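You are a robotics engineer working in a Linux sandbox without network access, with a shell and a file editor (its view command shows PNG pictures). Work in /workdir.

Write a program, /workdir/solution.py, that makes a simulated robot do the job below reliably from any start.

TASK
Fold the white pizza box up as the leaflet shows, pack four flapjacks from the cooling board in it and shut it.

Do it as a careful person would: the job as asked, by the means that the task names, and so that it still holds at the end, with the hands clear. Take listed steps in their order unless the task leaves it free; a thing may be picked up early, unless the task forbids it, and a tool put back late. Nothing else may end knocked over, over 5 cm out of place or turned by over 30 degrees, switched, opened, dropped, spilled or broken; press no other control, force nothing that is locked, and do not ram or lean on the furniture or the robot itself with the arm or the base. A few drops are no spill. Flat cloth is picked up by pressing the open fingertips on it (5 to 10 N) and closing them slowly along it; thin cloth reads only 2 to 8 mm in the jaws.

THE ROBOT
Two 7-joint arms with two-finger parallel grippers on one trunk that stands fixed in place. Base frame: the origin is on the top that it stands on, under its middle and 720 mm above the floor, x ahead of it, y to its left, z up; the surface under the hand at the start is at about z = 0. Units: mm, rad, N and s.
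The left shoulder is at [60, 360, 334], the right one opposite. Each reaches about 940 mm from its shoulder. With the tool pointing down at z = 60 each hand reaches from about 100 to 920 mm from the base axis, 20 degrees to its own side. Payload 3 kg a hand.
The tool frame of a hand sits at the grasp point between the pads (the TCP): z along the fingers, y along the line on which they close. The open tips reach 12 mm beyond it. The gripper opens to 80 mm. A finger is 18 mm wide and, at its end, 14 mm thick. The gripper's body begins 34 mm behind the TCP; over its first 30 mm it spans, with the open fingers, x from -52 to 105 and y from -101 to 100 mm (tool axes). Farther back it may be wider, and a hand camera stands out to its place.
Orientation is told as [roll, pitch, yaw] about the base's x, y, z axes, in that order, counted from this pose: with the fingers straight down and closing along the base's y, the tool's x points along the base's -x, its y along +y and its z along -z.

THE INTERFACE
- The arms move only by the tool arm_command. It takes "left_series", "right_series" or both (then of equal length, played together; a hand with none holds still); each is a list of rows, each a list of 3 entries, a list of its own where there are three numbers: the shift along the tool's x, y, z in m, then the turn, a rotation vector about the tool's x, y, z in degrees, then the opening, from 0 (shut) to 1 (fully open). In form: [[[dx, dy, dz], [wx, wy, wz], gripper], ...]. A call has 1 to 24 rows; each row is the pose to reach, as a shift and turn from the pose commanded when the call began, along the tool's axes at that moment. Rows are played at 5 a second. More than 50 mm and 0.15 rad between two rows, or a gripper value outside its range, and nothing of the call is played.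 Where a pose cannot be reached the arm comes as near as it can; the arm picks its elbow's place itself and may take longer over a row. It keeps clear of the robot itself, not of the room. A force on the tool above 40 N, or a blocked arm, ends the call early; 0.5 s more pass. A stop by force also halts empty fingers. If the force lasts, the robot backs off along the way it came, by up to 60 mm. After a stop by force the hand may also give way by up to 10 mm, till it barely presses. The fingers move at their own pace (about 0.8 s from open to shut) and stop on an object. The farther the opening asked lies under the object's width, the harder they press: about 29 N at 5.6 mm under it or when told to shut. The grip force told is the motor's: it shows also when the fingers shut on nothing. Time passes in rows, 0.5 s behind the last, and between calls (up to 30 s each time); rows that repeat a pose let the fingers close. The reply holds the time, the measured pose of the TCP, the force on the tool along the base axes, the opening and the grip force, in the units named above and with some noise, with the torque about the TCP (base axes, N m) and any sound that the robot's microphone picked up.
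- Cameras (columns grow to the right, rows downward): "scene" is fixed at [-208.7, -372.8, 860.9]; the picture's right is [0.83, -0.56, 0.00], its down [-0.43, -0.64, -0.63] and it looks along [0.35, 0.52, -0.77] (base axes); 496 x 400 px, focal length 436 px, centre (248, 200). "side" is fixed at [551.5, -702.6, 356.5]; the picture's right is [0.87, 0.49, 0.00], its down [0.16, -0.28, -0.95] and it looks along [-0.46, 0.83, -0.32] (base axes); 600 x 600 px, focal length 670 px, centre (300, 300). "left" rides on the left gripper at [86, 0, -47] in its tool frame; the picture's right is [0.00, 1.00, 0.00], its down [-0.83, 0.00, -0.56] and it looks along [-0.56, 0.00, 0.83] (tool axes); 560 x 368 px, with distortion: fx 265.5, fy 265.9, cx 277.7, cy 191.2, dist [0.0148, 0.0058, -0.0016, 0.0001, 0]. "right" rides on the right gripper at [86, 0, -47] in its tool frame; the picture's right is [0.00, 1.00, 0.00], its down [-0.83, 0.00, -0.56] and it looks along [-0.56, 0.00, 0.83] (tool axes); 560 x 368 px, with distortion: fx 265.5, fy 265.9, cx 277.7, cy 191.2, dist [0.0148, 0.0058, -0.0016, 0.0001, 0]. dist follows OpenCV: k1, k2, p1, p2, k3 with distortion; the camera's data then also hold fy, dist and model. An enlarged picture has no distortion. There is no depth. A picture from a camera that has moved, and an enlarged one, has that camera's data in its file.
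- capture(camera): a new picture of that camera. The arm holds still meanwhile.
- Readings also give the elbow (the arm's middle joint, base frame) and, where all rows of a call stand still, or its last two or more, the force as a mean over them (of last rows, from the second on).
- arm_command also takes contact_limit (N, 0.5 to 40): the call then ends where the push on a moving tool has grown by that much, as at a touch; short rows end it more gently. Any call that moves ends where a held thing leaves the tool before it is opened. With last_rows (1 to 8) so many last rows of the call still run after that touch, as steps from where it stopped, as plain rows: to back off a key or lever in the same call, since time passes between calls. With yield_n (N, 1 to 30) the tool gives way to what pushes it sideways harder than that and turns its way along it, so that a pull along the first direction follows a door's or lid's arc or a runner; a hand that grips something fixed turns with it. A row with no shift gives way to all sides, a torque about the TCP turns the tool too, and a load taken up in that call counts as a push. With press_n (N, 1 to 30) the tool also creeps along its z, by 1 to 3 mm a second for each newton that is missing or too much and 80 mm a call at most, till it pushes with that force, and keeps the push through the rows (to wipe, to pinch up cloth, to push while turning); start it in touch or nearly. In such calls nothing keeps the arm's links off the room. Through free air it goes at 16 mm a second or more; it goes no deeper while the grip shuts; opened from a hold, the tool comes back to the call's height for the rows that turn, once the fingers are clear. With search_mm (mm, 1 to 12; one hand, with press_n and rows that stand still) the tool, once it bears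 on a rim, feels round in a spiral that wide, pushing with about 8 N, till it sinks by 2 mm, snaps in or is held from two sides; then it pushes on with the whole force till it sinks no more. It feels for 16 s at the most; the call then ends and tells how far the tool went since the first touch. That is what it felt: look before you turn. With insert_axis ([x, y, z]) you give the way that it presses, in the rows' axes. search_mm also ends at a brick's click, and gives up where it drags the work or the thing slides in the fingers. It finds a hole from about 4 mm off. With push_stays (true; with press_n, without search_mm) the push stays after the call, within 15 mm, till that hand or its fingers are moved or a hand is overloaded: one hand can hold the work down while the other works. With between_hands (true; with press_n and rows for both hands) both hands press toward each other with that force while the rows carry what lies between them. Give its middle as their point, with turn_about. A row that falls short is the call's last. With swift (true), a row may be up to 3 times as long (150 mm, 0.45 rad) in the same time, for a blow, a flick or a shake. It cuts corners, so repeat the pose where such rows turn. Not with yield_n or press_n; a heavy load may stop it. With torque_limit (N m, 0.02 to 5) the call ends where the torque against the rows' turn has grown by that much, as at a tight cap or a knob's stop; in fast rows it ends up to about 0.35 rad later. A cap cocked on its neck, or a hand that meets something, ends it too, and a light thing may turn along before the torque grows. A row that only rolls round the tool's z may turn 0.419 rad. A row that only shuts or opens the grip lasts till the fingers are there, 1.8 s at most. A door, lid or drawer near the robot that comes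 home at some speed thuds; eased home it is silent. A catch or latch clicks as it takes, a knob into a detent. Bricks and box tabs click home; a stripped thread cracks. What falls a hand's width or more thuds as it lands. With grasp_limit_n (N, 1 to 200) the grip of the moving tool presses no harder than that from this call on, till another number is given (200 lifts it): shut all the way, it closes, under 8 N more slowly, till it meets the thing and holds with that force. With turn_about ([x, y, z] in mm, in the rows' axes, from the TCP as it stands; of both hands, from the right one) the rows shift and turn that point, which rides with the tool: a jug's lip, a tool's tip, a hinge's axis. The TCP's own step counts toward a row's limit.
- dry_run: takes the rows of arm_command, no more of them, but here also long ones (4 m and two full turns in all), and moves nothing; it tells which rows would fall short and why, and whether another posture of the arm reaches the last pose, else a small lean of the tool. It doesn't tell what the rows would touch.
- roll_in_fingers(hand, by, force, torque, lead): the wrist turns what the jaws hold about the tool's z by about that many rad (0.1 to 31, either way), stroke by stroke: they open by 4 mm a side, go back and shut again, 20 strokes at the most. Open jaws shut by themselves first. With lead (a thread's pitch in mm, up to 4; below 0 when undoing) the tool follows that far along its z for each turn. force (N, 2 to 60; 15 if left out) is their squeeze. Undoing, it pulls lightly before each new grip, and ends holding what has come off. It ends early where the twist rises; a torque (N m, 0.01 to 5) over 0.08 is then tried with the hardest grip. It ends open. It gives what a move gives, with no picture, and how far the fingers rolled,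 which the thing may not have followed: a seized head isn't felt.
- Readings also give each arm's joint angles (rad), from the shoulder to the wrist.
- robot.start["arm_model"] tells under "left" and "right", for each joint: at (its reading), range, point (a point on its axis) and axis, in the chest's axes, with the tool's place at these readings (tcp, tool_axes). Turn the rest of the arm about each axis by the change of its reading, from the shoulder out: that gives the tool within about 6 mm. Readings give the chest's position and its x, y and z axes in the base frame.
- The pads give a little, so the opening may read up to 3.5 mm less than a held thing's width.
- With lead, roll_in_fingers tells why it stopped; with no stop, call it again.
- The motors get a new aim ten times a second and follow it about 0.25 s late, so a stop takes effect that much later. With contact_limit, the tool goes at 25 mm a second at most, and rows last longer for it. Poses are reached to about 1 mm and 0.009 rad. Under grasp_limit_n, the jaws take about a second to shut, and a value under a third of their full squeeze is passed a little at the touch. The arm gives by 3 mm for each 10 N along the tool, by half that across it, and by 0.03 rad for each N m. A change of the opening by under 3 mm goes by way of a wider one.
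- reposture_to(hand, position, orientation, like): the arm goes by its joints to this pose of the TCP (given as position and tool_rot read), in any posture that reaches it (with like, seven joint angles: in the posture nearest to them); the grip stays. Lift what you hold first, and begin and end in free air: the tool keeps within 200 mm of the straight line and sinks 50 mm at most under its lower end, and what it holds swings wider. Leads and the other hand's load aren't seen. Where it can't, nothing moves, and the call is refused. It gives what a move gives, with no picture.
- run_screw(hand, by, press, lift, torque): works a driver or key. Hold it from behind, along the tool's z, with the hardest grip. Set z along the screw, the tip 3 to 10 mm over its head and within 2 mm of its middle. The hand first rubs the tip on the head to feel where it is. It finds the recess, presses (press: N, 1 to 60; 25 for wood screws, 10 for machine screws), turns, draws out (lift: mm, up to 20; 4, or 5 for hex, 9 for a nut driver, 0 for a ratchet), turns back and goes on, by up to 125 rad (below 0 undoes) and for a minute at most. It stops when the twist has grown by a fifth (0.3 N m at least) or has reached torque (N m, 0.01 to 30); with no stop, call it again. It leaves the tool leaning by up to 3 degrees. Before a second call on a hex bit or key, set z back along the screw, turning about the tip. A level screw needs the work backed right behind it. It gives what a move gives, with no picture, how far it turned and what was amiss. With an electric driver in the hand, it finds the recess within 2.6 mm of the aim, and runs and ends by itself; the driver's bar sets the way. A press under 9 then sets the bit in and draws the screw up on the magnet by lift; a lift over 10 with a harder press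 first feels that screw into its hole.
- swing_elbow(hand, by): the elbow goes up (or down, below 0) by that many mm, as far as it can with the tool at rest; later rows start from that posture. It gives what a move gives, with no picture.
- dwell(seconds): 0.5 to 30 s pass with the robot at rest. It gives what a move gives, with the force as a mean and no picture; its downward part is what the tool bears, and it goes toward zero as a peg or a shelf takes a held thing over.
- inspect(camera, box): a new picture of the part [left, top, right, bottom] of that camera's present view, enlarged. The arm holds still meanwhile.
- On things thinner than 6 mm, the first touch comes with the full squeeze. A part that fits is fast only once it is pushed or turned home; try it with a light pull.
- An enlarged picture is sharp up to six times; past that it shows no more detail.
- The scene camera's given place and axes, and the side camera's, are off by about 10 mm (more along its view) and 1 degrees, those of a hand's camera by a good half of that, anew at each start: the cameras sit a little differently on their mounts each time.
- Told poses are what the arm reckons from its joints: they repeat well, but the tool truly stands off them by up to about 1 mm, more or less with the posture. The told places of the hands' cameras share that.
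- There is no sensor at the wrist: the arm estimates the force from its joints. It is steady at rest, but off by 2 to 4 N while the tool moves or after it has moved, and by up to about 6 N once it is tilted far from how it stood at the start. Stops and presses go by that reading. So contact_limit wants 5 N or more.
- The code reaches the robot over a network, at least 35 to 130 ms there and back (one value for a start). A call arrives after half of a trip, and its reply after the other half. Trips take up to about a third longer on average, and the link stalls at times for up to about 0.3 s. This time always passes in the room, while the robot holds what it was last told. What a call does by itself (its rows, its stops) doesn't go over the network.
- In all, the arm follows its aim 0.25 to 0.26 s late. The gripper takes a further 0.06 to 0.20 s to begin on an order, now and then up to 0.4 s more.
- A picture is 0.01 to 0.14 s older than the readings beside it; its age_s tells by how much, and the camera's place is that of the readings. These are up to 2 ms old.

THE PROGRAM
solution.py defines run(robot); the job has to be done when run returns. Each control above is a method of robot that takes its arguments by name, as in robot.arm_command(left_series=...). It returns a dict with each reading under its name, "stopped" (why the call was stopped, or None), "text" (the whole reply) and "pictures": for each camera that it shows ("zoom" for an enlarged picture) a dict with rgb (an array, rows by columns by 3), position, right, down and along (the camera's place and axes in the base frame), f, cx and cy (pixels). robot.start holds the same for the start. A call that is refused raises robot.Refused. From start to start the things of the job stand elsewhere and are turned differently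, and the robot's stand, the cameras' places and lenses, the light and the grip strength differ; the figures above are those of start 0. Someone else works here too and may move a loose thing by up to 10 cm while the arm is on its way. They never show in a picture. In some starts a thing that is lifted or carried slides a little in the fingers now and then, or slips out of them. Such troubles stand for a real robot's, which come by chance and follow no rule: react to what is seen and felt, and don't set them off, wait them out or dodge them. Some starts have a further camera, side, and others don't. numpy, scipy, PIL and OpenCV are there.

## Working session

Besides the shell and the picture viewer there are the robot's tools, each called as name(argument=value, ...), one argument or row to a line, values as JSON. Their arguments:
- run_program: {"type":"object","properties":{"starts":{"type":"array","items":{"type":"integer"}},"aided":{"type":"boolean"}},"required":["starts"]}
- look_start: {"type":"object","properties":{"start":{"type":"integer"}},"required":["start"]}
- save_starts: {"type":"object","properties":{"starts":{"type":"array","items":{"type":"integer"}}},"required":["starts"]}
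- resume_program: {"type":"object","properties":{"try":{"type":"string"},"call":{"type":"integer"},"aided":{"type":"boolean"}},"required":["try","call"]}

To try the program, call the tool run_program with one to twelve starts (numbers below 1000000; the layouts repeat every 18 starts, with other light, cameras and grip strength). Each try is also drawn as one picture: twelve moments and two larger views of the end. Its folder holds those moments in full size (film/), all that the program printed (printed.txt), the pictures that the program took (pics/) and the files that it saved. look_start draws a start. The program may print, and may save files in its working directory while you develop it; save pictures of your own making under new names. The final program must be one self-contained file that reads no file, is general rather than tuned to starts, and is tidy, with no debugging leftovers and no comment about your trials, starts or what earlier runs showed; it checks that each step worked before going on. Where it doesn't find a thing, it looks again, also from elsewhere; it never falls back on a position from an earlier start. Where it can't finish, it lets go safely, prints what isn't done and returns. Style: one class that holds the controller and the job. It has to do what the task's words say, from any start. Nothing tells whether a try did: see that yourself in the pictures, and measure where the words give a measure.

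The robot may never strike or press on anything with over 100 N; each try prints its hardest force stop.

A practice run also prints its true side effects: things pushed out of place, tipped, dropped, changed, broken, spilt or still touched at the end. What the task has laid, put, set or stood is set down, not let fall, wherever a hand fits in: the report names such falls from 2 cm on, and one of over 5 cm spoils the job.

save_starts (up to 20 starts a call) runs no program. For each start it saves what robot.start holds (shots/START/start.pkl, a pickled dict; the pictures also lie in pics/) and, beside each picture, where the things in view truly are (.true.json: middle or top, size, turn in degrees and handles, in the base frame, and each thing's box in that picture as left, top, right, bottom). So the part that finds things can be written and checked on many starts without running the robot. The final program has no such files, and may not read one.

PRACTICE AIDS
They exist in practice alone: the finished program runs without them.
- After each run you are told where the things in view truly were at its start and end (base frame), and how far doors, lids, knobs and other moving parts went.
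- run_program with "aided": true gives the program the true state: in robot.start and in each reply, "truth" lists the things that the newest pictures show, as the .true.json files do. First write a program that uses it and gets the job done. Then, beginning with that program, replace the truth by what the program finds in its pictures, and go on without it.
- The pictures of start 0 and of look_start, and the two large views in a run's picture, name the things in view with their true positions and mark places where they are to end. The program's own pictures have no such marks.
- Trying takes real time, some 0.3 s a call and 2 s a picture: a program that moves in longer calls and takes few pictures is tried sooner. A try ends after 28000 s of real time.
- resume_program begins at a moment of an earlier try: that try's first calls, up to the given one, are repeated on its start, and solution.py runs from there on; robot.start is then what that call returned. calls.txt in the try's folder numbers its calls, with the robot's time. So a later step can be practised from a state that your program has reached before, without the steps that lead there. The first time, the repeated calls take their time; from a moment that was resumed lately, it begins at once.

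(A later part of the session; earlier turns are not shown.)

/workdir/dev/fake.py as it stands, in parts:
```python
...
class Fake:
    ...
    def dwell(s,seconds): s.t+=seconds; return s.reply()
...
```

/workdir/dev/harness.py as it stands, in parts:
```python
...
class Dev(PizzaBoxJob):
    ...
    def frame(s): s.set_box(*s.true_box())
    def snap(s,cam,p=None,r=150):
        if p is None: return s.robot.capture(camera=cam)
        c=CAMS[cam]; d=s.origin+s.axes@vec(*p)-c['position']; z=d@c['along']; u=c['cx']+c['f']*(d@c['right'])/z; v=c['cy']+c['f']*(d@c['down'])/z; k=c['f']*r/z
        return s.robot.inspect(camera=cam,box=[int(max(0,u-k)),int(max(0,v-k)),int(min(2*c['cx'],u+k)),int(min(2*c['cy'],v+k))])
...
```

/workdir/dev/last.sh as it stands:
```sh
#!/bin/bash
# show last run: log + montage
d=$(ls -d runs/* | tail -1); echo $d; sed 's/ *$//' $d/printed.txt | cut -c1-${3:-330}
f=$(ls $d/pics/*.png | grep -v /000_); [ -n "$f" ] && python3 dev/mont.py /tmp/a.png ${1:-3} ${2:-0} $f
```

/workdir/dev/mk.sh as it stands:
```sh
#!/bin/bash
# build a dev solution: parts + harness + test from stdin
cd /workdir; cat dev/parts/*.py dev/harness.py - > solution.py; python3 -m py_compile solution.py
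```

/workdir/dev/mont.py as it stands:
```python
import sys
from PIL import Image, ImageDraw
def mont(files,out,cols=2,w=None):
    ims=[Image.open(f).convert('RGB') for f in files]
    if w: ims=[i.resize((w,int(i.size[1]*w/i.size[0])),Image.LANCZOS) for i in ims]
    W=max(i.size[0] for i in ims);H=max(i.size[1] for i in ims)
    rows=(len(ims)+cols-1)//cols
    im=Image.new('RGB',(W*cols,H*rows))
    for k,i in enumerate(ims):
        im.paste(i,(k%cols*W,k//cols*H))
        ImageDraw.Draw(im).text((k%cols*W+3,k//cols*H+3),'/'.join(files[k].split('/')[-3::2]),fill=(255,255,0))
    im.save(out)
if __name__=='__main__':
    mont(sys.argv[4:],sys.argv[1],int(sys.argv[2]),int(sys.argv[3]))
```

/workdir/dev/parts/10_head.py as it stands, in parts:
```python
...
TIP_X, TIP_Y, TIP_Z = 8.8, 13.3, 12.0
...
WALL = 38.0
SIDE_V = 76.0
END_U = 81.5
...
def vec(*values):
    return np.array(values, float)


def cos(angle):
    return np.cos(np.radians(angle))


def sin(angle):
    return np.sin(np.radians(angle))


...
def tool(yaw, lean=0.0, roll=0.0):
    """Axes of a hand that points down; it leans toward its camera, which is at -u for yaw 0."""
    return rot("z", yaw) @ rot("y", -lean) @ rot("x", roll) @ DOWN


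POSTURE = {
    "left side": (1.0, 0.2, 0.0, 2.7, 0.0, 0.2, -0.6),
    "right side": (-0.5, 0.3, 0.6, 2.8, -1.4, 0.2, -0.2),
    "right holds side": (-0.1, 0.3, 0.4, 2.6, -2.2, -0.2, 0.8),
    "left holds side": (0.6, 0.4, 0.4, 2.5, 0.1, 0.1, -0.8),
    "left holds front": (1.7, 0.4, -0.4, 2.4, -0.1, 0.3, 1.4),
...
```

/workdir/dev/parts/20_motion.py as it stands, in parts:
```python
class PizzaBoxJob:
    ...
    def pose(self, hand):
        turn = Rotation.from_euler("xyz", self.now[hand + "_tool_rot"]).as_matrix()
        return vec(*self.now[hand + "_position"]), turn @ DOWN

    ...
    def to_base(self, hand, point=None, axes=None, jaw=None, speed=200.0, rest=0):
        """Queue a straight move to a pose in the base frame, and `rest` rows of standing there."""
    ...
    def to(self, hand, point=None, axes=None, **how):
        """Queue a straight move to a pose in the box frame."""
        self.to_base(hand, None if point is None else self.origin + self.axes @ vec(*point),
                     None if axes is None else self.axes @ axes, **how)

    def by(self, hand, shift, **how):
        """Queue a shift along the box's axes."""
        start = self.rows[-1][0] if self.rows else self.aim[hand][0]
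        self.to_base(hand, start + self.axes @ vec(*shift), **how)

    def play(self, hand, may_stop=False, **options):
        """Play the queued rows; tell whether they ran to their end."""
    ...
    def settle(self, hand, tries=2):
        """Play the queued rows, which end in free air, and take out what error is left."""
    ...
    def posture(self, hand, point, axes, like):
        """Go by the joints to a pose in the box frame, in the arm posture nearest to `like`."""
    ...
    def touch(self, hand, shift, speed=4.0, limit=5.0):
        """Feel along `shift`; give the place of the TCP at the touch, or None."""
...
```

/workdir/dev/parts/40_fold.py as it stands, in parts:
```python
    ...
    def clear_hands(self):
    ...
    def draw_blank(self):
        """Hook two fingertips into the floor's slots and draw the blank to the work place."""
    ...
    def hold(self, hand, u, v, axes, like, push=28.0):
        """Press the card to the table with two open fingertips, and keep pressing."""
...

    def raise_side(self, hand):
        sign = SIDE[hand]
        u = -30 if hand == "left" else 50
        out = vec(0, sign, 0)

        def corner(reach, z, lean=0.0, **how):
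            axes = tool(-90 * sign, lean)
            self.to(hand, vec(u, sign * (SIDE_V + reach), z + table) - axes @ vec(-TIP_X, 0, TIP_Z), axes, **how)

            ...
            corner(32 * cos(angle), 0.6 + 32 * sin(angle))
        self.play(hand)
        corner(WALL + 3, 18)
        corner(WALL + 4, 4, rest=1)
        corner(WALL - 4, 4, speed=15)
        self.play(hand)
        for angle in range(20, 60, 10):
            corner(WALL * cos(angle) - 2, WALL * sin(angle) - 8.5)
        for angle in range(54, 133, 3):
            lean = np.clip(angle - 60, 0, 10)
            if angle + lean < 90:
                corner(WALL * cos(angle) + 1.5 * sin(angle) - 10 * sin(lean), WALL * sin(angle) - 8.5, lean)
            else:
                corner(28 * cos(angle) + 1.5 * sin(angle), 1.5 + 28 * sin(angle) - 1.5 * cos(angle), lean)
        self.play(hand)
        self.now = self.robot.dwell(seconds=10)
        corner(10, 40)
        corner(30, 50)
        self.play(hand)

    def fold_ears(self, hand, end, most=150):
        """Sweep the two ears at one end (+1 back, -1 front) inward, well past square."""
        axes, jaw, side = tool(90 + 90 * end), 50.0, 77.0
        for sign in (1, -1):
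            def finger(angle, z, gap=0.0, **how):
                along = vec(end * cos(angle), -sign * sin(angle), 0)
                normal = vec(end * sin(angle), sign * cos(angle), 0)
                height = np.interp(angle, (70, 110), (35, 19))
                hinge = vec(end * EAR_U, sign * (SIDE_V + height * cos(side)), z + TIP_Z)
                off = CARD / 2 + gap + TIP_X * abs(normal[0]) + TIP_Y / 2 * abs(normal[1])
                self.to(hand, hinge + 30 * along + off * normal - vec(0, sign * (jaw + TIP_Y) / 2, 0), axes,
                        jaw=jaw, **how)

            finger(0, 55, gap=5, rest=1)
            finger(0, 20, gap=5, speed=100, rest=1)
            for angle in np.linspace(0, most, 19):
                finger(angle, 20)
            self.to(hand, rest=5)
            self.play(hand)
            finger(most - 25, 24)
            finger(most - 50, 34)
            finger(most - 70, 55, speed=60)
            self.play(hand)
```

resume_program(
  try="018_start8",
  call=73,
  aided=true,
)

```text
start 8: the program ran to its end; ended at 180 s after 11 calls; force stops 0; side effects: bake box is still touched; picture: runs/019_start8/film.png
truly, at the start (base frame, mm): white pizza box middle [158.0, -114.0, 2.0], turned -93.0 degrees; flapjack middle [202.0, 226.0, 19.0], turned -91.0 degrees; white pizza box inside top [159.0, -114.0, 3.0], turned -93.0 degrees; flapjack middle [98.0, 226.0, 19.0], turned -84.0 degrees; flapjack middle [202.0, 134.0, 19.0], turned -83.0 degrees; flapjack middle [98.0, 134.0, 19.0], turned -87.0 degrees; leaflet middle [430.0, 280.0, 133.0], turned -90.0 degrees; white pizza box lid flap middle [445.0, -129.0, 2.0], turned to 0.0 degrees (shut 90.0, open 0.0); white pizza box left lid wing middle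 [361.0, -38.0, 2.0], turned to 0.0 degrees (shut 90.0, open 0.0); white pizza box lid middle [354.0, -124.0, 2.0], turned to 0.0 degrees (shut 90.0, open 0.0); white pizza box left back ear middle [262.0, -24.0, 2.0], turned to 0.0 degrees (shut 90.0, open 0.0)
truly, at the end (base frame, mm): white pizza box middle [324.0, -116.0, 1.0], turned -89.0 degrees; white pizza box inside top [325.0, -116.0, 3.0], turned -89.0 degrees; flapjack middle [98.0, 226.0, 19.0], turned -84.0 degrees; flapjack middle [202.0, 134.0, 19.0], turned -83.0 degrees; flapjack middle [98.0, 134.0, 19.0], turned -87.0 degrees; white pizza box inner wall middle [179.0, -118.0, 6.0], turned to -1.5 degrees (shut 90.0, open 0.0); white pizza box back wall middle [425.0, -114.0, 1.0], turned to 0.2 degrees (shut 90.0, open 0.0); white pizza box wall top middle [201.0, -118.0, 2.0], turned to 10.1 degrees (shut 90.0, open 0.0); white pizza box left back ear middle [404.0, -53.0, 26.0], turned to 81.1 degrees (shut 90.0, open 0.0); white pizza box right back ear middle [407.0, -176.0, 25.0], turned to 78.8 degrees (shut 90.0, open 0.0); white pizza box front wall middle [223.0, -118.0, 2.0], turned to -0.1 degrees (shut 90.0, open 0.0); white pizza box left side middle [322.0, -33.0, 20.0], turned to 71.6 degrees (shut 90.0, open 0.0); white pizza box right side middle [325.0, -198.0, 20.0], turned to 73.6 degrees (shut 90.0, open 0.0); white pizza box right front ear middle [243.0, -177.0, 26.0], turned to 81.3 degrees (shut 90.0, open 0.0); white pizza box lid middle [520.0, -113.0, 2.0], turned to -0.1 degrees (shut 90.0, open 0.0); white pizza box left lid wing middle [521.0, -26.0, 2.0], turned to 0.1 degrees (shut 90.0, open 0.0)
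truly, parts that move: white pizza box lid flap turns from 90 (shut) to 0 (open) degrees: 0 at the start, 0 to 0 on the way, 0 at the end; white pizza box left lid wing turns from 90 (shut) to 0 (open) degrees: 0 at the start, 0 to 0.1 on the way, 0.1 at the end; white pizza box lid turns from 90 (shut) to 0 (open) degrees: 0 at the start, -0.1 to 0.1 on the way, -0.1 at the end; white pizza box left back ear turns from 90 (shut) to 0 (open) degrees: 0 at the start, 0 to 152.1 on the way, 81.1 at the end; white pizza box left side turns from 90 (shut) to 0 (open) degrees: 75.5 at the start, 70.8 to 79.8 on the way, 71.6 at the end; white pizza box right side turns from 90 (shut) to 0 (open) degrees: 77.5 at the start, 72.8 to 80.8 on the way, 73.6 at the end; white pizza box right back ear turns from 90 (shut) to 0 (open) degrees: 0.1 at the start, 0.1 to 148.2 on the way, 78.8 at the end; white pizza box back wall turns from 90 (shut) to 0 (open) degrees: 0.2 at the start, -0.1 to 0.2 on the way, 0.2 at the end
```

```bash
cd /workdir; dev/last.sh 2
```

```text
runs/019_start8
1 test  t169 L[-175.7   -0.2   14.6] F[-3 -1  2] w0.0 BOX(323,-117,1 y1 t0) lbe=81 lfe=83 ls=72 rbe=79 rfe=81 rs=74
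2 test  t170 L[-175.5   -0.2   15.9] F[-1  0  0] w0.0
3 test  t172 L[-175.3    0.3   12.7] F[1 0 2] w0.0  TOUCH7
4 test  t173 L[-174.5   -0.3   12.4] F[-1  0 -1] w0.0
5 test  t174 L[-173.9    0.    14.2] F[-1 -2 -1] w0.0
6 test  t175 L[-171.     0.2   13.7] F[-10  -1   0] w0.0
7 test  t176 L[-168.8    0.3   27.3] F[-12   1   0] w0.0 fw=4 iw=6 wt=6
8 test  t177 L[-163.5    0.4   40.3] F[-11  -1   1] w0.0 fw=7 iw=13 wt=14
9 test  t178 L[-155.5    0.7   51. ] F[-11   2   1] w0.0 fw=9 iw=14 wt=26
10 test  t179 L[-144.3    0.8   59.3] F[-1  0 -1] w0.0 fw=-0 iw=-2 wt=10
11 test  t180 L[-173.6    0.4   43. ] F[ 0  0 -1] w0.0

ls: cannot access 'runs/019_start8/pics/*.png': No such file or directory
```

```bash
cd /workdir/dev; sed -i 's/^f=$(ls $d\/pics\/\*.png |/f=$(ls $d\/pics\/*.png 2>\/dev\/null |/' last.sh; echo 'tail -n1 $d/calls.txt' >> last.sh; ./mk.sh <<'E'
def test(j):
    j.frame(); h='left'; table=0.5
    def corner(s,z,lean=0,**how):
        A=tool(0,lean); j.to(h,vec(-END_U-s,0,z+table)-A@vec(-TIP_X,0,TIP_Z),A,**how)
    corner(85,1.5,speed=100); j.settle(h,1)
    corner(75,1.5,speed=12); j.play(h)
    for A in ((10,15,20),(25,30,35),(40,45,50),(55,60,65),(70,75,80),(85,90,95),(100,105,110)):
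        for a in A: corner(74*cos(a),74*sin(a)-8,np.clip((a-20)/3,0,15))
        j.play(h)
    for s,z in ((-28,52),(-30,44),(-30,38)):
        corner(s,z,15,speed=15); j.play(h)
    corner(-20,70,15,speed=40); corner(30,85,15,speed=40); j.play(h)
E
```

```text
(no output)
```

resume_program(
  try="019_start8",
  call=84,
  aided=true,
)

```text
start 8: the program ran to its end; ended at 197 s after 13 calls; force stops 0; side effects: bake box is still touched; picture: runs/020_start8/film.png
truly, at the start (base frame, mm): white pizza box middle [158.0, -114.0, 2.0], turned -93.0 degrees; flapjack middle [202.0, 226.0, 19.0], turned -91.0 degrees; white pizza box inside top [159.0, -114.0, 3.0], turned -93.0 degrees; flapjack middle [98.0, 226.0, 19.0], turned -84.0 degrees; flapjack middle [202.0, 134.0, 19.0], turned -83.0 degrees; flapjack middle [98.0, 134.0, 19.0], turned -87.0 degrees; leaflet middle [430.0, 280.0, 133.0], turned -90.0 degrees; white pizza box lid flap middle [445.0, -129.0, 2.0], turned to 0.0 degrees (shut 90.0, open 0.0); white pizza box left lid wing middle [361.0, -38.0, 2.0], turned to 0.0 degrees (shut 90.0, open 0.0); white pizza box lid middle [354.0, -124.0, 2.0], turned to 0.0 degrees (shut 90.0, open 0.0); white pizza box left back ear middle [262.0, -24.0, 2.0], turned to 0.0 degrees (shut 90.0, open 0.0)
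truly, at the end (base frame, mm): white pizza box middle [324.0, -116.0, 1.0], turned -89.0 degrees; flapjack middle [202.0, 226.0, 19.0], turned -91.0 degrees; white pizza box inside top [326.0, -116.0, 3.0], turned -89.0 degrees; flapjack middle [98.0, 226.0, 19.0], turned -84.0 degrees; flapjack middle [98.0, 134.0, 19.0], turned -87.0 degrees; white pizza box inner wall middle [216.0, -118.0, 57.0], turned to 2.0 degrees (shut 90.0, open 0.0); white pizza box back wall middle [425.0, -114.0, 1.0], turned to 0.3 degrees (shut 90.0, open 0.0); white pizza box wall top middle [219.0, -118.0, 35.0], turned to 28.8 degrees (shut 90.0, open 0.0); white pizza box left back ear middle [405.0, -54.0, 25.0], turned to 81.1 degrees (shut 90.0, open 0.0); white pizza box right back ear middle [408.0, -174.0, 24.0], turned to 78.8 degrees (shut 90.0, open 0.0); white pizza box front wall middle [231.0, -117.0, 17.0], turned to 52.0 degrees (shut 90.0, open 0.0); white pizza box left side middle [323.0, -34.0, 20.0], turned to 75.7 degrees (shut 90.0, open 0.0); white pizza box right side middle [326.0, -196.0, 20.0], turned to 77.6 degrees (shut 90.0, open 0.0); white pizza box right front ear middle [243.0, -175.0, 25.0], turned to 81.3 degrees (shut 90.0, open 0.0); white pizza box left front ear middle [242.0, -59.0, 26.0], turned to 82.7 degrees (shut 90.0, open 0.0); white pizza box lid middle [520.0, -112.0, 2.0], turned to -0.2 degrees (shut 90.0, open 0.0)
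truly, parts that move: white pizza box lid flap turns from 90 (shut) to 0 (open) degrees: 0 at the start, 0 to 0 on the way, 0 at the end; white pizza box left lid wing turns from 90 (shut) to 0 (open) degrees: 0 at the start, 0 to 0 on the way, 0 at the end; white pizza box lid turns from 90 (shut) to 0 (open) degrees: 0 at the start, -0.2 to 0 on the way, -0.2 at the end; white pizza box left back ear turns from 90 (shut) to 0 (open) degrees: 0 at the start, 0 to 81.1 on the way, 81.1 at the end; white pizza box back wall turns from 90 (shut) to 0 (open) degrees: 0.2 at the start, 0.2 to 0.3 on the way, 0.3 at the end; white pizza box inner wall turns from 90 (shut) to 0 (open) degrees: -0 at the start, -1.5 to 14.5 on the way, 2 at the end; white pizza box right back ear turns from 90 (shut) to 0 (open) degrees: 78.8 at the start, 78.8 to 78.8 on the way, 78.8 at the end; white pizza box wall top turns from 90 (shut) to 0 (open) degrees: 0.3 at the start, 0.2 to 59 on the way, 28.8 at the end
```

```bash
cd /workdir; dev/last.sh 2
```

```text
runs/020_start8
1 test  t181 L[-175.4    0.    13.8] F[-2 -3  1] w0.0 BOX(324,-116,1 y1 t0) iw=-2 lbe=81 lfe=83 ls=72 rbe=79 rfe=81 rs=74 wt=10
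2 test  t182 L[-170.4   -0.3   14.3] F[-14  -2   1] w0.0
3 test  t183 L[-164.2   -0.3   31.2] F[-13   0   0] w0.0 iw=9 wt=26
4 test  t184 L[-154.2   -0.4   47.4] F[-7  0  0] w0.0 fw=8 iw=12 wt=35
5 test  t186 L[-140.9   -0.5   60.4] F[-5 -3  0] w0.0 fw=20 wt=43
6 test  t187 L[-124.7   -0.5   69.1] F[-6 -2  1] w0.0 fw=41 iw=9 wt=39
7 test  t188 L[-106.6   -0.5   75.2] F[-5 -1  1] w0.0 fw=59 wt=37
8 test  t189 L[-87.2  -0.3  75.8] F[-5 -3  1] w0.0 fw=78 iw=8 lfe=85 rfe=85 wt=35
9 test  t190 L[-68.4  -0.3  71.4] F[-5 -2  3] w0.0 fw=95 lfe=106 rfe=107
10 test  t192 L[-64.8  -0.5  64.9] F[-2 -2  9] w0.0 iw=12 lfe=110 ls=74 rfe=109 rs=74 wt=46
11 test  t193 L[-62.2  -0.6  59.5] F[-2  1 15] w0.0 iw=14 lfe=115 ls=77 rfe=114 rs=78 wt=56
12 test  t194 L[-62.1  -0.4  58.6] F[-1  9 30] w0.0 iw=12 lfe=116 rfe=116 wt=59
13 test  t197 L[-123.6   -0.    94.9] F[ 0 -1  0] w0.0 fw=52 iw=2 lfe=83 ls=76 rfe=81 wt=29

97 196.8 s arm_command
```

```bash
cd /workdir/dev; python3 - <<'E'
s=open('parts/40_fold.py').read()
s=s.replace('''    def raise_side(''','''    def let_go(self, hand, height=70.0):
        """End a press and lift the hand."""
        self.by(hand, (0, 0, height), rest=1)
        self.play(hand)
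        self.aim[hand] = self.pose(hand)

    def raise_side(''')
open('parts/40_fold.py','w').write(s)
E
./mk.sh <<'E'
def test(j):
    j.frame(); h='left'
    if hasattr(j,'fake'):
        j.clear_hands(); j.posture('right',(45,0,16),tool(180,10),POSTURE['right holds back']); j.posture('left',(-123,0,95),tool(0,15),POSTURE['left holds front']); print('---')
    j.let_go('right',60)
    j.hold('right',190,0,tool(180),POSTURE['right holds back'],15)
    A=tool(-90)
    def pads(inner,z,outer,**how): j.to(h,((inner+outer)/2,0,z+TIP_Z),A,jaw=inner-outer,**how)
    pads(-135,75,-175); j.play(h)
    j.posture(h,(-150,0,75),A,(1.3,.3,0,2.5,0,.4,-.2))
    pads(-115,60,-155,speed=40); j.play(h)
    pads(-97,62,-140,speed=40); j.play(h)
    for P in ((100,110,120),(130,140,150),(160,170,180)):
        for p in P:
            R=np.interp(p,(100,140,180),(25,32,36))
            u=-81.5-R*cos(p)-1.5*sin(p)-TIP_Y
            pads(u,39.5+R*sin(p)-1.5*cos(p),u-43,speed=25)
        j.play(h)
    for P in ((190,200,210),(220,230),(240,250),(260,270)):
        for p in P:
            R=np.interp(p,(180,220),(17,22))
            pads(-74.5-R*cos(p)-1.5*sin(p),39.5+R*sin(p)-1.5*cos(p),np.interp(p,(195,220),(-100,-83.5)),speed=15)
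        j.play(h)
    j.to(h,jaw=0,rest=3); j.play(h)
    j.snap('left')
    j.to(h,jaw=30,rest=3); j.play(h)
    j.by(h,(0,0,60)); j.play(h)
    j.snap('left')
E
python3 fake.py 1 7
```

```text
   8 test 341 r POST arms 99   | world 9 right_hand w_table | j4 0.42  [-0.59  0.82  0.99  2.51 -1.15  0.68 -1.75]
---
time 43
```

resume_program(
  try="020_start8",
  call=97,
  aided=true,
)

```text
start 8: the program ran to its end; ended at 217 s after 13 calls; force stops 1, the hardest at 41 N; side effects: bake box inner is still touched; bake box lid is still touched; picture: runs/021_start8/film.png
truly, at the start (base frame, mm): white pizza box middle [158.0, -114.0, 2.0], turned -93.0 degrees; flapjack middle [202.0, 226.0, 19.0], turned -91.0 degrees; white pizza box inside top [159.0, -114.0, 3.0], turned -93.0 degrees; flapjack middle [98.0, 226.0, 19.0], turned -84.0 degrees; flapjack middle [202.0, 134.0, 19.0], turned -83.0 degrees; flapjack middle [98.0, 134.0, 19.0], turned -87.0 degrees; leaflet middle [430.0, 280.0, 133.0], turned -90.0 degrees; white pizza box lid flap middle [445.0, -129.0, 2.0], turned to 0.0 degrees (shut 90.0, open 0.0); white pizza box left lid wing middle [361.0, -38.0, 2.0], turned to 0.0 degrees (shut 90.0, open 0.0); white pizza box lid middle [354.0, -124.0, 2.0], turned to 0.0 degrees (shut 90.0, open 0.0); white pizza box left back ear middle [262.0, -24.0, 2.0], turned to 0.0 degrees (shut 90.0, open 0.0)
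truly, at the end (base frame, mm): white pizza box middle [328.0, -118.0, 2.0], turned -89.0 degrees; flapjack middle [202.0, 226.0, 19.0], turned -91.0 degrees; white pizza box inside top [330.0, -118.0, 3.0], turned -89.0 degrees; flapjack middle [98.0, 226.0, 19.0], turned -84.0 degrees; flapjack middle [202.0, 134.0, 19.0], turned -83.0 degrees; flapjack middle [98.0, 134.0, 19.0], turned -87.0 degrees; white pizza box lid middle [524.0, -113.0, 2.0], turned to -0.0 degrees (shut 90.0, open 0.0); white pizza box wall top middle [253.0, -119.0, 41.0], turned to 48.7 degrees (shut 90.0, open 0.0); white pizza box inner wall middle [274.0, -119.0, 47.0], turned to 25.9 degrees (shut 90.0, open 0.0); white pizza box front wall middle [248.0, -120.0, 21.0], turned to 95.1 degrees (shut 90.0, open 0.0); white pizza box right front ear middle [261.0, -179.0, 25.0], turned to 114.3 degrees (shut 90.0, open 0.0); white pizza box left front ear middle [258.0, -59.0, 25.0], turned to 114.0 degrees (shut 90.0, open 0.0); white pizza box left lid wing middle [525.0, -26.0, 2.0], turned to 0.1 degrees (shut 90.0, open 0.0); white pizza box right lid wing middle [529.0, -199.0, 2.0], turned to 0.1 degrees (shut 90.0, open 0.0); white pizza box back wall middle [429.0, -115.0, 2.0], turned to 0.0 degrees (shut 90.0, open 0.0); white pizza box lid flap middle [615.0, -110.0, 2.0], turned to 0.1 degrees (shut 90.0, open 0.0)
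truly, parts that move: white pizza box lid flap turns from 90 (shut) to 0 (open) degrees: 0 at the start, 0 to 0.1 on the way, 0.1 at the end; white pizza box left lid wing turns from 90 (shut) to 0 (open) degrees: 0 at the start, 0 to 0.1 on the way, 0.1 at the end; white pizza box lid turns from 90 (shut) to 0 (open) degrees: 0 at the start, -0.3 to 0.1 on the way, -0 at the end; white pizza box left back ear turns from 90 (shut) to 0 (open) degrees: 0 at the start, 0 to 81.1 on the way, 81.1 at the end; white pizza box inner wall turns from 90 (shut) to 0 (open) degrees: -1.5 at the start, -1.5 to 25.9 on the way, 25.9 at the end; white pizza box back wall turns from 90 (shut) to 0 (open) degrees: 0.2 at the start, -0 to 1.9 on the way, 0 at the end; white pizza box wall top turns from 90 (shut) to 0 (open) degrees: 10.1 at the start, 10.1 to 59 on the way, 48.7 at the end; white pizza box right back ear turns from 90 (shut) to 0 (open) degrees: 78.8 at the start, 78.8 to 78.8 on the way, 78.8 at the end
```

```bash
cd /workdir; dev/last.sh 2
```

```text
runs/021_start8
1 let_go  t198 R[42.8 -0.1 66.3] F[2 0 0] w64.3 BOX(323,-116,2 y1 t0) fw=52 iw=2 lbe=81 lfe=83 ls=76 rbe=79 rfe=81 rs=78 wt=29
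2 hold  t199 R[191.1   0.3  90.3] F[ 3 -1 -1] w64.3
3 hold repo t200 R[189.5   0.3  79.8] F[2 1 0] w64.3
4 hold  t202 R[190.    0.2  15.2] F[ 0 -1  1] w64.3
5 hold  t204 R[190.    0.2  15.1] F[-3 -4 13] w64.3
6 test  t206 L[-154.4   -0.1   87.3] F[1 1 0] w40.0
7 test repo t207 L[-149.5    0.2   74.8] F[-1 -1  0] w40.0
8 test  t208 L[-135.1    0.4   71.7] F[-3 -2  0] w39.7 fw=61 wt=30
9 test  t210 L[-118.8    0.2   74.3] F[-3 -3 -1] w42.2 fw=77 lfe=85 rfe=86 rs=76 wt=33
10 test  t212 L[-103.3   -0.    77. ] F[-5 -1  1] w42.2 BOX(323,-116,4 y1 t2) bw=2 fw=90 lfe=95 rfe=94
11 test  t213 L[-90.9  -0.3  70.7] F[-11  -1   4] w41.3 BOX(325,-116,4 y1 t2) fw=94 iw=10 lfe=106 rfe=109 wt=44
12 test  t215 L[-83.1  -0.4  59. ] F[-12   4  16] w40.6 BOX(326,-116,2 y1 t0) bw=0 fw=96 iw=23 lfe=118 rfe=122 rs=75 wt=50
13 test  t217 L[-75.3  -2.7  60.1] F[-3 -1  5] w34.2 BOX(328,-118,2 y1 t0) fw=95 iw=26 lfe=114 rfe=114 rs=76 stopped in row 6 (left hand): the force on the tool passed its limit at 41 N (the readings are from after the stop); the commanded pose is now the measured one
Traceback (most recent call last):
  File "solution.py", line 360, in test
    j.play(h)
    ~~~~~~^^^
  File "solution.py", line 133, in play
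    raise Trouble(f"the {hand} hand was held up: {self.now['stopped'] or 'out of reach'}")
<run_path>.Trouble: the left hand was held up: stopped in row 6 (left hand): the force on the tool passed its limit at 41 N (the readings are from after the stop); the commanded pose is now the measured one

110 217.0 s arm_command
```

```bash
cd /workdir/dev; ./mk.sh <<'E'
def test(j):
    j.frame(); hand='left'; sign=1; u=-30
    def corner(reach, z, lean=10.0, **how):
        axes = tool(-90 * sign, lean)
        j.to(hand, vec(u, sign * (SIDE_V + reach), z + .4) - axes @ vec(-TIP_X, 0, TIP_Z), axes, **how)
    def arc(a,b):
        for angle in np.linspace(a,b,12): corner(28 * cos(angle) + 1.5 * sin(angle), 1.5 + 28 * sin(angle) - 1.5 * cos(angle))
        j.play(hand)
    arc(130,55)
    for top,t in((134,15),(134,15),(134,30),(145,15),(152,15)):
        arc(60,top); j.robot.dwell(seconds=t); arc(top,60)
E
```

```text
(no output)
```

resume_program(
  try="017_start8",
  call=25,
  aided=true,
)

```text
start 8: the program ran to its end; ended at 180 s after 16 calls; force stops 0; side effects: bake box is still touched; picture: runs/022_start8/film.png
truly, at the start (base frame, mm): white pizza box middle [158.0, -114.0, 2.0], turned -93.0 degrees; flapjack middle [202.0, 226.0, 19.0], turned -91.0 degrees; white pizza box inside top [159.0, -114.0, 3.0], turned -93.0 degrees; flapjack middle [98.0, 226.0, 19.0], turned -84.0 degrees; flapjack middle [202.0, 134.0, 19.0], turned -83.0 degrees; flapjack middle [98.0, 134.0, 19.0], turned -87.0 degrees; leaflet middle [430.0, 280.0, 133.0], turned -90.0 degrees; white pizza box lid flap middle [445.0, -129.0, 2.0], turned to 0.0 degrees (shut 90.0, open 0.0); white pizza box left lid wing middle [361.0, -38.0, 2.0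], turned to 0.0 degrees (shut 90.0, open 0.0); white pizza box lid middle [354.0, -124.0, 2.0], turned to 0.0 degrees (shut 90.0, open 0.0); white pizza box left back ear middle [262.0, -24.0, 2.0], turned to 0.0 degrees (shut 90.0, open 0.0)
truly, at the end (base frame, mm): white pizza box middle [321.0, -115.0, 2.0], turned -90.0 degrees; flapjack middle [202.0, 226.0, 19.0], turned -91.0 degrees; white pizza box inside top [323.0, -115.0, 3.0], turned -90.0 degrees; flapjack middle [98.0, 226.0, 19.0], turned -84.0 degrees; flapjack middle [202.0, 134.0, 19.0], turned -83.0 degrees; flapjack middle [98.0, 134.0, 19.0], turned -87.0 degrees; white pizza box left side middle [320.0, -38.0, 21.0], turned to 89.1 degrees (shut 90.0, open 0.0); white pizza box right side middle [321.0, -210.0, 2.0], turned to 0.3 degrees (shut 90.0, open 0.0); white pizza box left front ear middle [220.0, -30.0, 20.0], turned to -21.0 degrees (shut 90.0, open 0.0); white pizza box right back ear middle [421.0, -209.0, 2.0], turned to 0.2 degrees (shut 90.0, open 0.0); white pizza box back wall middle [422.0, -114.0, 2.0], turned to 0.2 degrees (shut 90.0, open 0.0); white pizza box right front ear middle [220.0, -211.0, 2.0], turned to 0.1 degrees (shut 90.0, open 0.0); white pizza box front wall middle [220.0, -115.0, 2.0], turned to 0.1 degrees (shut 90.0, open 0.0); white pizza box left back ear middle [419.0, -29.0, 20.0], turned to -21.0 degrees (shut 90.0, open 0.0); white pizza box wall top middle [198.0, -115.0, 2.0], turned to -0.0 degrees (shut 90.0, open 0.0); white pizza box inner wall middle [176.0, -115.0, 2.0], turned to -0.0 degrees (shut 90.0, open 0.0)
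truly, parts that move: white pizza box lid flap turns from 90 (shut) to 0 (open) degrees: 0 at the start, 0 to 0 on the way, 0 at the end; white pizza box left lid wing turns from 90 (shut) to 0 (open) degrees: 0 at the start, 0 to 0 on the way, 0 at the end; white pizza box lid turns from 90 (shut) to 0 (open) degrees: 0 at the start, 0 to 0 on the way, 0 at the end; white pizza box left back ear turns from 90 (shut) to 0 (open) degrees: 0 at the start, -40.8 to 0.1 on the way, -21 at the end; white pizza box right lid wing turns from 90 (shut) to 0 (open) degrees: 0 at the start, 0 to 0 on the way, 0 at the end; white pizza box back wall turns from 90 (shut) to 0 (open) degrees: -0 at the start, -0 to 0.2 on the way, 0.2 at the end; white pizza box right back ear turns from 90 (shut) to 0 (open) degrees: 0 at the start, 0 to 0.2 on the way, 0.2 at the end; white pizza box left side turns from 90 (shut) to 0 (open) degrees: 0 at the start, -0.1 to 149.2 on the way, 89.1 at the end
```

```bash
cd /workdir; dev/last.sh 2
```

```text
runs/022_start8
1 arc  t57 L[-30.5 103.2  33.6] F[ 0 -2  0] w0.0 BOX(321,-115,2 y0 t0) ls=64
2 arc  t60 L[-30.1  68.8  33.1] F[-1  4  0] w0.0 ls=134
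3 test dwel t76 L[-30.1  68.7  33. ] F[0 4 0] w0.0 R[ 13.9 -50.   16.3] F[ 1 -7 26] w64.0 lbe=-1 lfe=-1
4 arc  t79 L[-30.8 101.1  34.8] F[-3 -2  0] w0.0 ls=80
5 arc  t82 L[-30.2  68.4  33.1] F[-3  4  3] w0.0 ls=135
6 test dwel t97 L[-30.1  68.5  33.1] F[-3  4  3] w0.0 R[ 14.2 -49.6  16.2] F[ 1 -7 26] w64.0 lbe=-2 lfe=-2
7 arc  t100 L[-30.1 101.3  35.4] F[-3 -2  1] w0.0 ls=80
8 arc  t103 L[-29.8  68.7  33. ] F[-1  5  3] w0.0 ls=135
9 test dwel t134 L[-29.9  68.8  33. ] F[-1  5  3] w0.0 R[ 14.2 -49.2  16.1] F[ 1 -8 28] w64.0
10 arc  t137 L[-30.5 101.1  35. ] F[-2  0  0] w0.0 ls=80
11 arc  t140 L[-30.2  67.1  31.1] F[-3 12  7] w0.0 lbe=-10 lfe=-10 ls=140
12 test dwel t155 L[-30.5  65.9  30.1] F[-2  8  6] w0.0 R[ 14.3 -49.1  16.1] F[ 1 -8 27] w64.0 lbe=-21 lfe=-21 ls=143
13 arc  t158 L[-30.7 100.8  35.1] F[-2 -3  2] w0.0 lbe=-9 lfe=-9 ls=85
14 arc  t161 L[-30.3  65.3  29.4] F[-2 13 13] w0.0 lbe=-22 lfe=-22 ls=145
15 test dwel t177 L[-30.5  64.   27.7] F[-2  9  8] w0.0 R[ 14.4 -49.4  16.1] F[ 2 -8 28] w64.0 lbe=-41 lfe=-41 ls=149
16 arc  t180 L[-30.2 101.3  34.6] F[-2 -2  0] w0.0 lbe=-21 lfe=-21 ls=89

41 179.7 s arm_command
```

```bash
cd /workdir/dev; python3 - <<'E'
s=open('parts/40_fold.py').read()
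s=s.replace("range(54, 133, 3)","range(54, 154, 3)").replace("dwell(seconds=10)","dwell(seconds=12)").replace("50.0, 77.0","50.0, 87.0")
s=s.replace('''            finger(0, 55, gap=5, rest=1)
            finger(0, 20, gap=5, speed=100, rest=1)
            for angle in np.linspace(0, most, 19):''','''            finger(-25, 50, gap=4, rest=1)
            finger(-25, 20, gap=4, speed=100, rest=1)
            for angle in np.linspace(-25, most, 20):''')
s=s.replace('''        corner(10, 40)
        corner(30, 50)
''','''        corner(-12, 32, 10, speed=40)
        corner(4, 36, 10, speed=40)
        corner(20, 50)
''')
s+='''    def raise_front(self):
        hand = "left"

        def corner(reach, z, lean=0.0, **how):
            axes = tool(0, lean)
            self.to(hand, vec(-END_U - reach, 0, z + table) - axes @ vec(-TIP_X, 0, TIP_Z), axes, **how)

        table = 0.0
        corner(86, 45, jaw=0)
        corner(85, 3, speed=100)
        self.settle(hand, 1)
        table = self.touch(hand, (0, 0, -7), speed=3.5)[2] - TIP_Z
        corner(84, 0.5)
        self.settle(hand, 1)
        corner(76, 0.5, speed=12)
        self.play(hand)
        for angle in (6, 12, 18, 22):
            corner(74 * cos(angle), 0.5 + 72 * sin(angle))
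        self.to(hand, rest=3)
        self.play(hand)
        corner(84, 24)
        corner(85, 2, rest=1)
        corner(75, 2, speed=15)
        self.play(hand)
        for angle in range(10, 96, 5):
            corner(74 * cos(angle), 74 * sin(angle) - 8, np.clip((angle - 20) / 3, 0, 15))
        self.play(hand)
        for p in ((120, 130), (140, 150), (160, 165)):
            for angle in p:
                corner(32 * cos(angle) + 1.5 * sin(angle), 39.5 + 32 * sin(angle) - 1.5 * cos(angle), 10, speed=20)
            self.play(hand)
        corner(-20, 65, 10, speed=40)
        corner(30, 85, speed=60)
        self.play(hand)

    def roll_front(self):
        hand, axes = "left", tool(-90)

        def pads(inner, z, outer, **how):
            self.to(hand, ((inner + outer) / 2, 0, z + TIP_Z), axes, jaw=inner - outer, **how)

        pads(-125, 75, -165)
        self.play(hand)
        self.posture(hand, (-145, 0, 75), axes, POSTURE["left rolls"])
        pads(-97, 62, -140, speed=40)
        self.play(hand)
        for P in ((110, 120, 130), (140, 150), (160, 170), (180,)):
            for p in P:
                R = np.interp(p, (100, 140, 180), (25, 32, 38))
                u = -81.5 - R * cos(p) - 1.5 * sin(p) - TIP_Y
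                pads(u, 39.5 + R * sin(p) - 1.5 * cos(p), u - 43, speed=25)
            self.play(hand)
        for P in ((190, 200), (210, 220), (230, 240), (250, 260), (270,)):
            for p in P:
                R = np.interp(p, (180, 220), (18, 22))
                pads(-74.5 - R * cos(p) - 1.5 * sin(p), 39.5 + R * sin(p) - 1.5 * cos(p),
                     np.interp(p, (195, 220), (-100, -83.5)), speed=15)
            self.play(hand)
        self.to(hand, jaw=0, rest=3)
        self.play(hand)

'''
open('parts/40_fold.py','w').write(s)
s=open('parts/10_head.py').read()
s=s.replace('''}

''','''    "left rolls": (1.3, 0.3, 0.0, 2.5, 0.0, 0.4, -0.2),
}

''')
open('parts/10_head.py','w').write(s)
E
./mk.sh <<'E'
def test(j):
    j.frame(); j.clear_hands(); q=j.robot.quiet; j.robot.quiet=True
    j.to_base('right',(380,-125,200),tool(0,-35)); j.play('right')
    j.draw_blank(); j.frame()
    j.hold('right',15,-50,tool(90,12),POSTURE['right holds side'])
    j.raise_side('left')
    j.let_go('right',50); j.to('right',(50,-130,70),tool(90)); j.play('right'); j.frame()
    j.hold('left',10,38,tool(-90,12),POSTURE['left holds side'])
    j.raise_side('right'); j.frame()
    j.let_go('left'); j.to('left',(-90,30,90),tool(-90))
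    j.hold('left',-100,0,tool(0,10),POSTURE['left holds front'],15)
    j.to('right',(110,-40,80),tool(180)); j.play('right')
    j.posture('right',(110,-30,75),tool(180),POSTURE['right ears'])
    j.fold_ears('right',1)
    j.hold('right',160,0,tool(180),POSTURE['right holds back'],15)
    j.let_go('left',60)
    j.fold_ears('left',-1)
    j.to('left',(-180,0,60),jaw=0); j.play('left')
    j.let_go('right',60)
    j.hold('right',45,0,tool(180,10),POSTURE['right holds back']); j.frame(); j.robot.quiet=q
    j.raise_front()
    j.let_go('right',60)
    j.hold('right',190,0,tool(180),POSTURE['right holds back'],15); j.frame()
    j.roll_front()
    h='left'
    j.to(h,jaw=30,rest=3); j.play(h)
    j.by(h,(0,0,60)); j.play(h)
    j.snap('left')
E
python3 fake.py 1 7
```

```text
 129 fold_ears 281 r  arms 28 left_l5c right_l5c | world 6 right_hand w_leaflet | j4 0.56  [-0.66  0.89  1.1   2.48 -1.41  0.77 -1.55]
 195 raise_front 317 l  arms 6 left_l7 right_l5c | world 76 left_cam w_bracket | j4 0.62  [ 1.66  0.39 -0.42  2.4  -0.03  0.33  1.31]
 197 raise_front 317 l  arms 1 left_l7 right_l5c | world 86 left_cam w_bracket | j4 0.64  [ 1.64  0.42 -0.4   2.39 -0.02  0.31  1.29]
 198 raise_front 317 l  arms -1 left_l7 right_l5c | world 87 left_l4 w_pole | j4 0.65  [ 1.62  0.44 -0.39  2.38 -0.01  0.3   1.27]
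 200 raise_front 320 l  arms 1 left_l7 right_l5c | world 77 left_cam w_bracket | j4 0.62  [ 1.56  0.29 -0.25  2.42  0.17  0.45  1.16]
time 232
```

```bash
cd /workdir/dev; python3 - <<'E'
s=open('parts/40_fold.py').read()
s=s.replace("axes, jaw, side = tool(90 + 90 * end), 50.0, 87.0","axes, side = tool(90 + 90 * end), 87.0")
s=s.replace('''                height = np.interp(angle, (70''','''                jaw = np.interp(angle, (0, 60), (80, 50))
                height = np.interp(angle, (70''')
s=s.replace("((120, 130), (140, 150), (160, 165))","((120, 130), (140, 150))").replace("1.5 * cos(angle), 10, speed=20","1.5 * cos(angle), 22, speed=20").replace("corner(-20, 65, 10, speed=40)","corner(-15, 68, 22, speed=40)").replace("/ 3, 0, 15)","/ 3, 0, 22)")
open('parts/40_fold.py','w').write(s)
E
sed -n '/^def test/,$p' ../solution.py | sed "s/45,0,tool(180,10)/45,-10,tool(180,14)/" > /tmp/t.py; ./mk.sh < /tmp/t.py; python3 fake.py 1 7
```

```text
time 230
```

run_program(
  starts=[14],
  aided=true,
)

```text
start 14: the program ran to its end; ended at 233 s after 109 calls; force stops 0; side effects: bake box lid is still touched; picture: runs/023_start14/film.png
truly, at the start (base frame, mm): white pizza box middle [148.0, -130.0, 2.0], turned -84.0 degrees; flapjack middle [98.0, 226.0, 19.0], turned -84.0 degrees; white pizza box inside top [150.0, -129.0, 3.0], turned -84.0 degrees; flapjack middle [202.0, 134.0, 19.0], turned -83.0 degrees; flapjack middle [98.0, 134.0, 19.0], turned -87.0 degrees; flapjack middle [202.0, 226.0, 19.0], turned -91.0 degrees; leaflet middle [466.0, 284.0, 133.0], turned -88.0 degrees; white pizza box lid flap middle [434.0, -99.0, 2.0], turned to 0.0 degrees (shut 90.0, open 0.0); white pizza box left lid wing middle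 [337.0, -22.0, 2.0], turned to 0.0 degrees (shut 90.0, open 0.0); white pizza box lid middle [343.0, -108.0, 2.0], turned to 0.0 degrees (shut 90.0, open 0.0)
truly, at the end (base frame, mm): white pizza box middle [323.0, -118.0, 2.0], turned -89.0 degrees; flapjack middle [98.0, 226.0, 19.0], turned -84.0 degrees; white pizza box inside top [325.0, -118.0, 3.0], turned -89.0 degrees; flapjack middle [202.0, 134.0, 19.0], turned -83.0 degrees; flapjack middle [98.0, 134.0, 19.0], turned -87.0 degrees; flapjack middle [202.0, 226.0, 19.0], turned -91.0 degrees; white pizza box lid middle [520.0, -115.0, 2.0], turned to 0.0 degrees (shut 90.0, open 0.0); white pizza box left front ear middle [240.0, -63.0, 24.0], turned to 79.8 degrees (shut 90.0, open 0.0); white pizza box right front ear middle [242.0, -177.0, 24.0], turned to 79.6 degrees (shut 90.0, open 0.0); white pizza box left lid wing middle [521.0, -29.0, 2.0], turned to 0.1 degrees (shut 90.0, open 0.0); white pizza box right lid wing middle [524.0, -201.0, 2.0], turned to 0.1 degrees (shut 90.0, open 0.0); white pizza box back wall middle [424.0, -117.0, 2.0], turned to -0.0 degrees (shut 90.0, open 0.0); white pizza box front wall middle [223.0, -120.0, 2.0], turned to 0.0 degrees (shut 90.0, open 0.0); white pizza box wall top middle [200.0, -121.0, 2.0], turned to 10.8 degrees (shut 90.0, open 0.0); white pizza box lid flap middle [611.0, -113.0, 2.0], turned to 0.1 degrees (shut 90.0, open 0.0); white pizza box inner wall middle [179.0, -121.0, 6.0], turned to 0.3 degrees (shut 90.0, open 0.0)
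truly, parts that move: white pizza box lid flap turns from 90 (shut) to 0 (open) degrees: 0 at the start, 0 to 0.1 on the way, 0.1 at the end; white pizza box left lid wing turns from 90 (shut) to 0 (open) degrees: 0 at the start, 0 to 0.1 on the way, 0.1 at the end; white pizza box lid turns from 90 (shut) to 0 (open) degrees: 0 at the start, -0.2 to 0.1 on the way, 0 at the end; white pizza box right lid wing turns from 90 (shut) to 0 (open) degrees: 0 at the start, 0 to 0.1 on the way, 0.1 at the end; white pizza box back wall turns from 90 (shut) to 0 (open) degrees: -0 at the start, -0.2 to 0.2 on the way, -0 at the end; white pizza box right back ear turns from 90 (shut) to 0 (open) degrees: 0 at the start, -26.7 to 147.4 on the way, 78.8 at the end; white pizza box left back ear turns from 90 (shut) to 0 (open) degrees: 0 at the start, -23.6 to 151.8 on the way, 81.1 at the end; white pizza box right side turns from 90 (shut) to 0 (open) degrees: 0 at the start, 0 to 145.4 on the way, 80.3 at the end
```

```bash
cd /workdir; dev/last.sh 2
```

```text
runs/023_start14
1 clear_hands  t2 R[250.2 -23.4 250.1] F[0 0 1] w79.9 BOX(148,-130,2 y6 t0)
2 clear_hands  t6 L[129.8 247.2 259.5] F[0 0 2] w79.9
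77 raise_front  t183 L[-176.2   -0.7   15.2] F[0 1 4] w0.0 BOX(322,-119,1 y1 t0) lbe=81 lfe=80 ls=80 rbe=79 rfe=80 rs=80
78 raise_front  t184 L[-175.7    0.2   15.5] F[-1  1  1] w0.0
79 raise_front  t186 L[-174.6    0.5   12.1] F[0 1 2] w0.0  TOUCH7
80 raise_front  t187 L[-173.5   -0.    12.1] F[-1  1  2] w0.0
81 raise_front  t188 L[-174.6    0.7   13.1] F[1 1 1] w0.0
82 raise_front  t189 L[-170.     0.2   13.1] F[-7  1  1] w0.0
83 raise_front  t192 L[-163.1    0.2   40.5] F[-8  2  3] w0.0 fw=9 iw=10 wt=12
84 raise_front  t194 L[-169.     0.4   13.9] F[-7  2  0] w0.0 fw=0 iw=0 wt=-0
85 raise_front  t198 L[-88.7   0.4  74.5] F[-1 -1 -1] w0.0 BOX(324,-118,1 y1 t0) wt=11
86 raise_front  t199 L[-75.2   0.3  73.4] F[-2  1  2] w0.0
87 raise_front  t201 L[-68.1   0.2  64.9] F[-1  0  2] w0.0
88 raise_front  t203 L[-120.9    0.2   97.7] F[0 0 1] w0.0
89 let_go  t204 R[43.5 -9.4 67. ] F[ 0 -1  0] w63.7
90 hold  t205 R[191.    0.3  90.3] F[ 0 -2  1] w63.7
91 hold repo t206 R[189.5   0.2  80. ] F[0 0 1] w63.7
92 hold  t208 R[189.9   0.   15.2] F[ 0 -1  2] w63.4
93 hold  t210 R[189.9   0.   15. ] F[-3 -4 14] w63.4
94 roll_front  t213 L[-144.9    0.2   87.6] F[0 0 2] w40.0
95 roll_front repo t214 L[-144.8    0.4   74.8] F[0 0 2] w40.0
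96 roll_front  t216 L[-118.6    0.1   74.2] F[-1  1  0] w42.8
97 roll_front  t218 L[-97.8   0.3  75.5] F[ 0 -2  1] w42.8
98 roll_front  t219 L[-88.4  -0.1  69.1] F[0 0 3] w42.8
99 roll_front  t220 L[-80.3   0.2  59.3] F[0 1 4] w42.8
100 roll_front  t221 L[-78.6  -0.2  53.5] F[-1  1  4] w42.8
101 roll_front  t223 L[-76.3  -0.1  46.2] F[0 0 2] w42.1
102 roll_front  t224 L[-69.9   0.3  38.4] F[-1  0  3] w26.6
103 roll_front  t226 L[-72.7   0.3  33.5] F[1 0 0] w22.0
104 roll_front  t227 L[-76.1   0.3  29.9] F[1 1 2] w14.4
105 roll_front  t228 L[-78.4   0.1  30. ] F[1 0 1] w10.4
106 roll_front  t230 L[-78.4   0.1  30. ] F[1 0 1] w0.0
107 test  t231 L[-78.4  -0.   29.6] F[1 0 0] w29.9
108 test  t232 L[-78.5   0.7  89.3] F[ 1  0 -1] w29.9
109 snap capt t0

109 232.5 s capture
```

```bash
cd /workdir/dev; python3 - <<'E'
s=open('parts/40_fold.py').read()
s=s.replace("corner(32 * cos(angle) + 1.5 * sin(angle), 39.5 + 32 * sin(angle)","corner(5 + 31 * cos(angle) + 1.5 * sin(angle), 39 + 31 * sin(angle)")
s=s.replace('''        corner(76, 0.5, speed=12)
        self.play(hand)
        for angle in (6, 12, 18, 22):
            corner(74 * cos(angle), 0.5 + 72 * sin(angle))
        self.to(hand, rest=3)''','''        corner(74, 0.5, speed=12)
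        self.play(hand)
        for angle in (10, 20, 30, 40):
            corner(WALL + 36 * cos(angle), 0.5 + 36 * sin(angle))
        self.to(hand, rest=3)''')
s=s.replace("u = -81.5 - R * cos(p)","u = -86 - R * cos(p)").replace("pads(-97, 62, -140","pads(-101, 62, -144").replace("pads(-74.5 - R","pads(np.interp(p, (180, 220), (-79, -74.5)) - R")
open('parts/40_fold.py','w').write(s)
E
./mk.sh <<'E'
def test(j):
    j.frame()
    j.raise_front()
    j.let_go('right',60)
    j.hold('right',190,0,tool(180),POSTURE['right holds back'],15); j.frame()
    j.roll_front()
    h='left'
    j.to(h,jaw=30,rest=3); j.play(h)
    j.by(h,(0,0,60)); j.play(h)
    j.snap('left')
E
```

```text
(no output)
```

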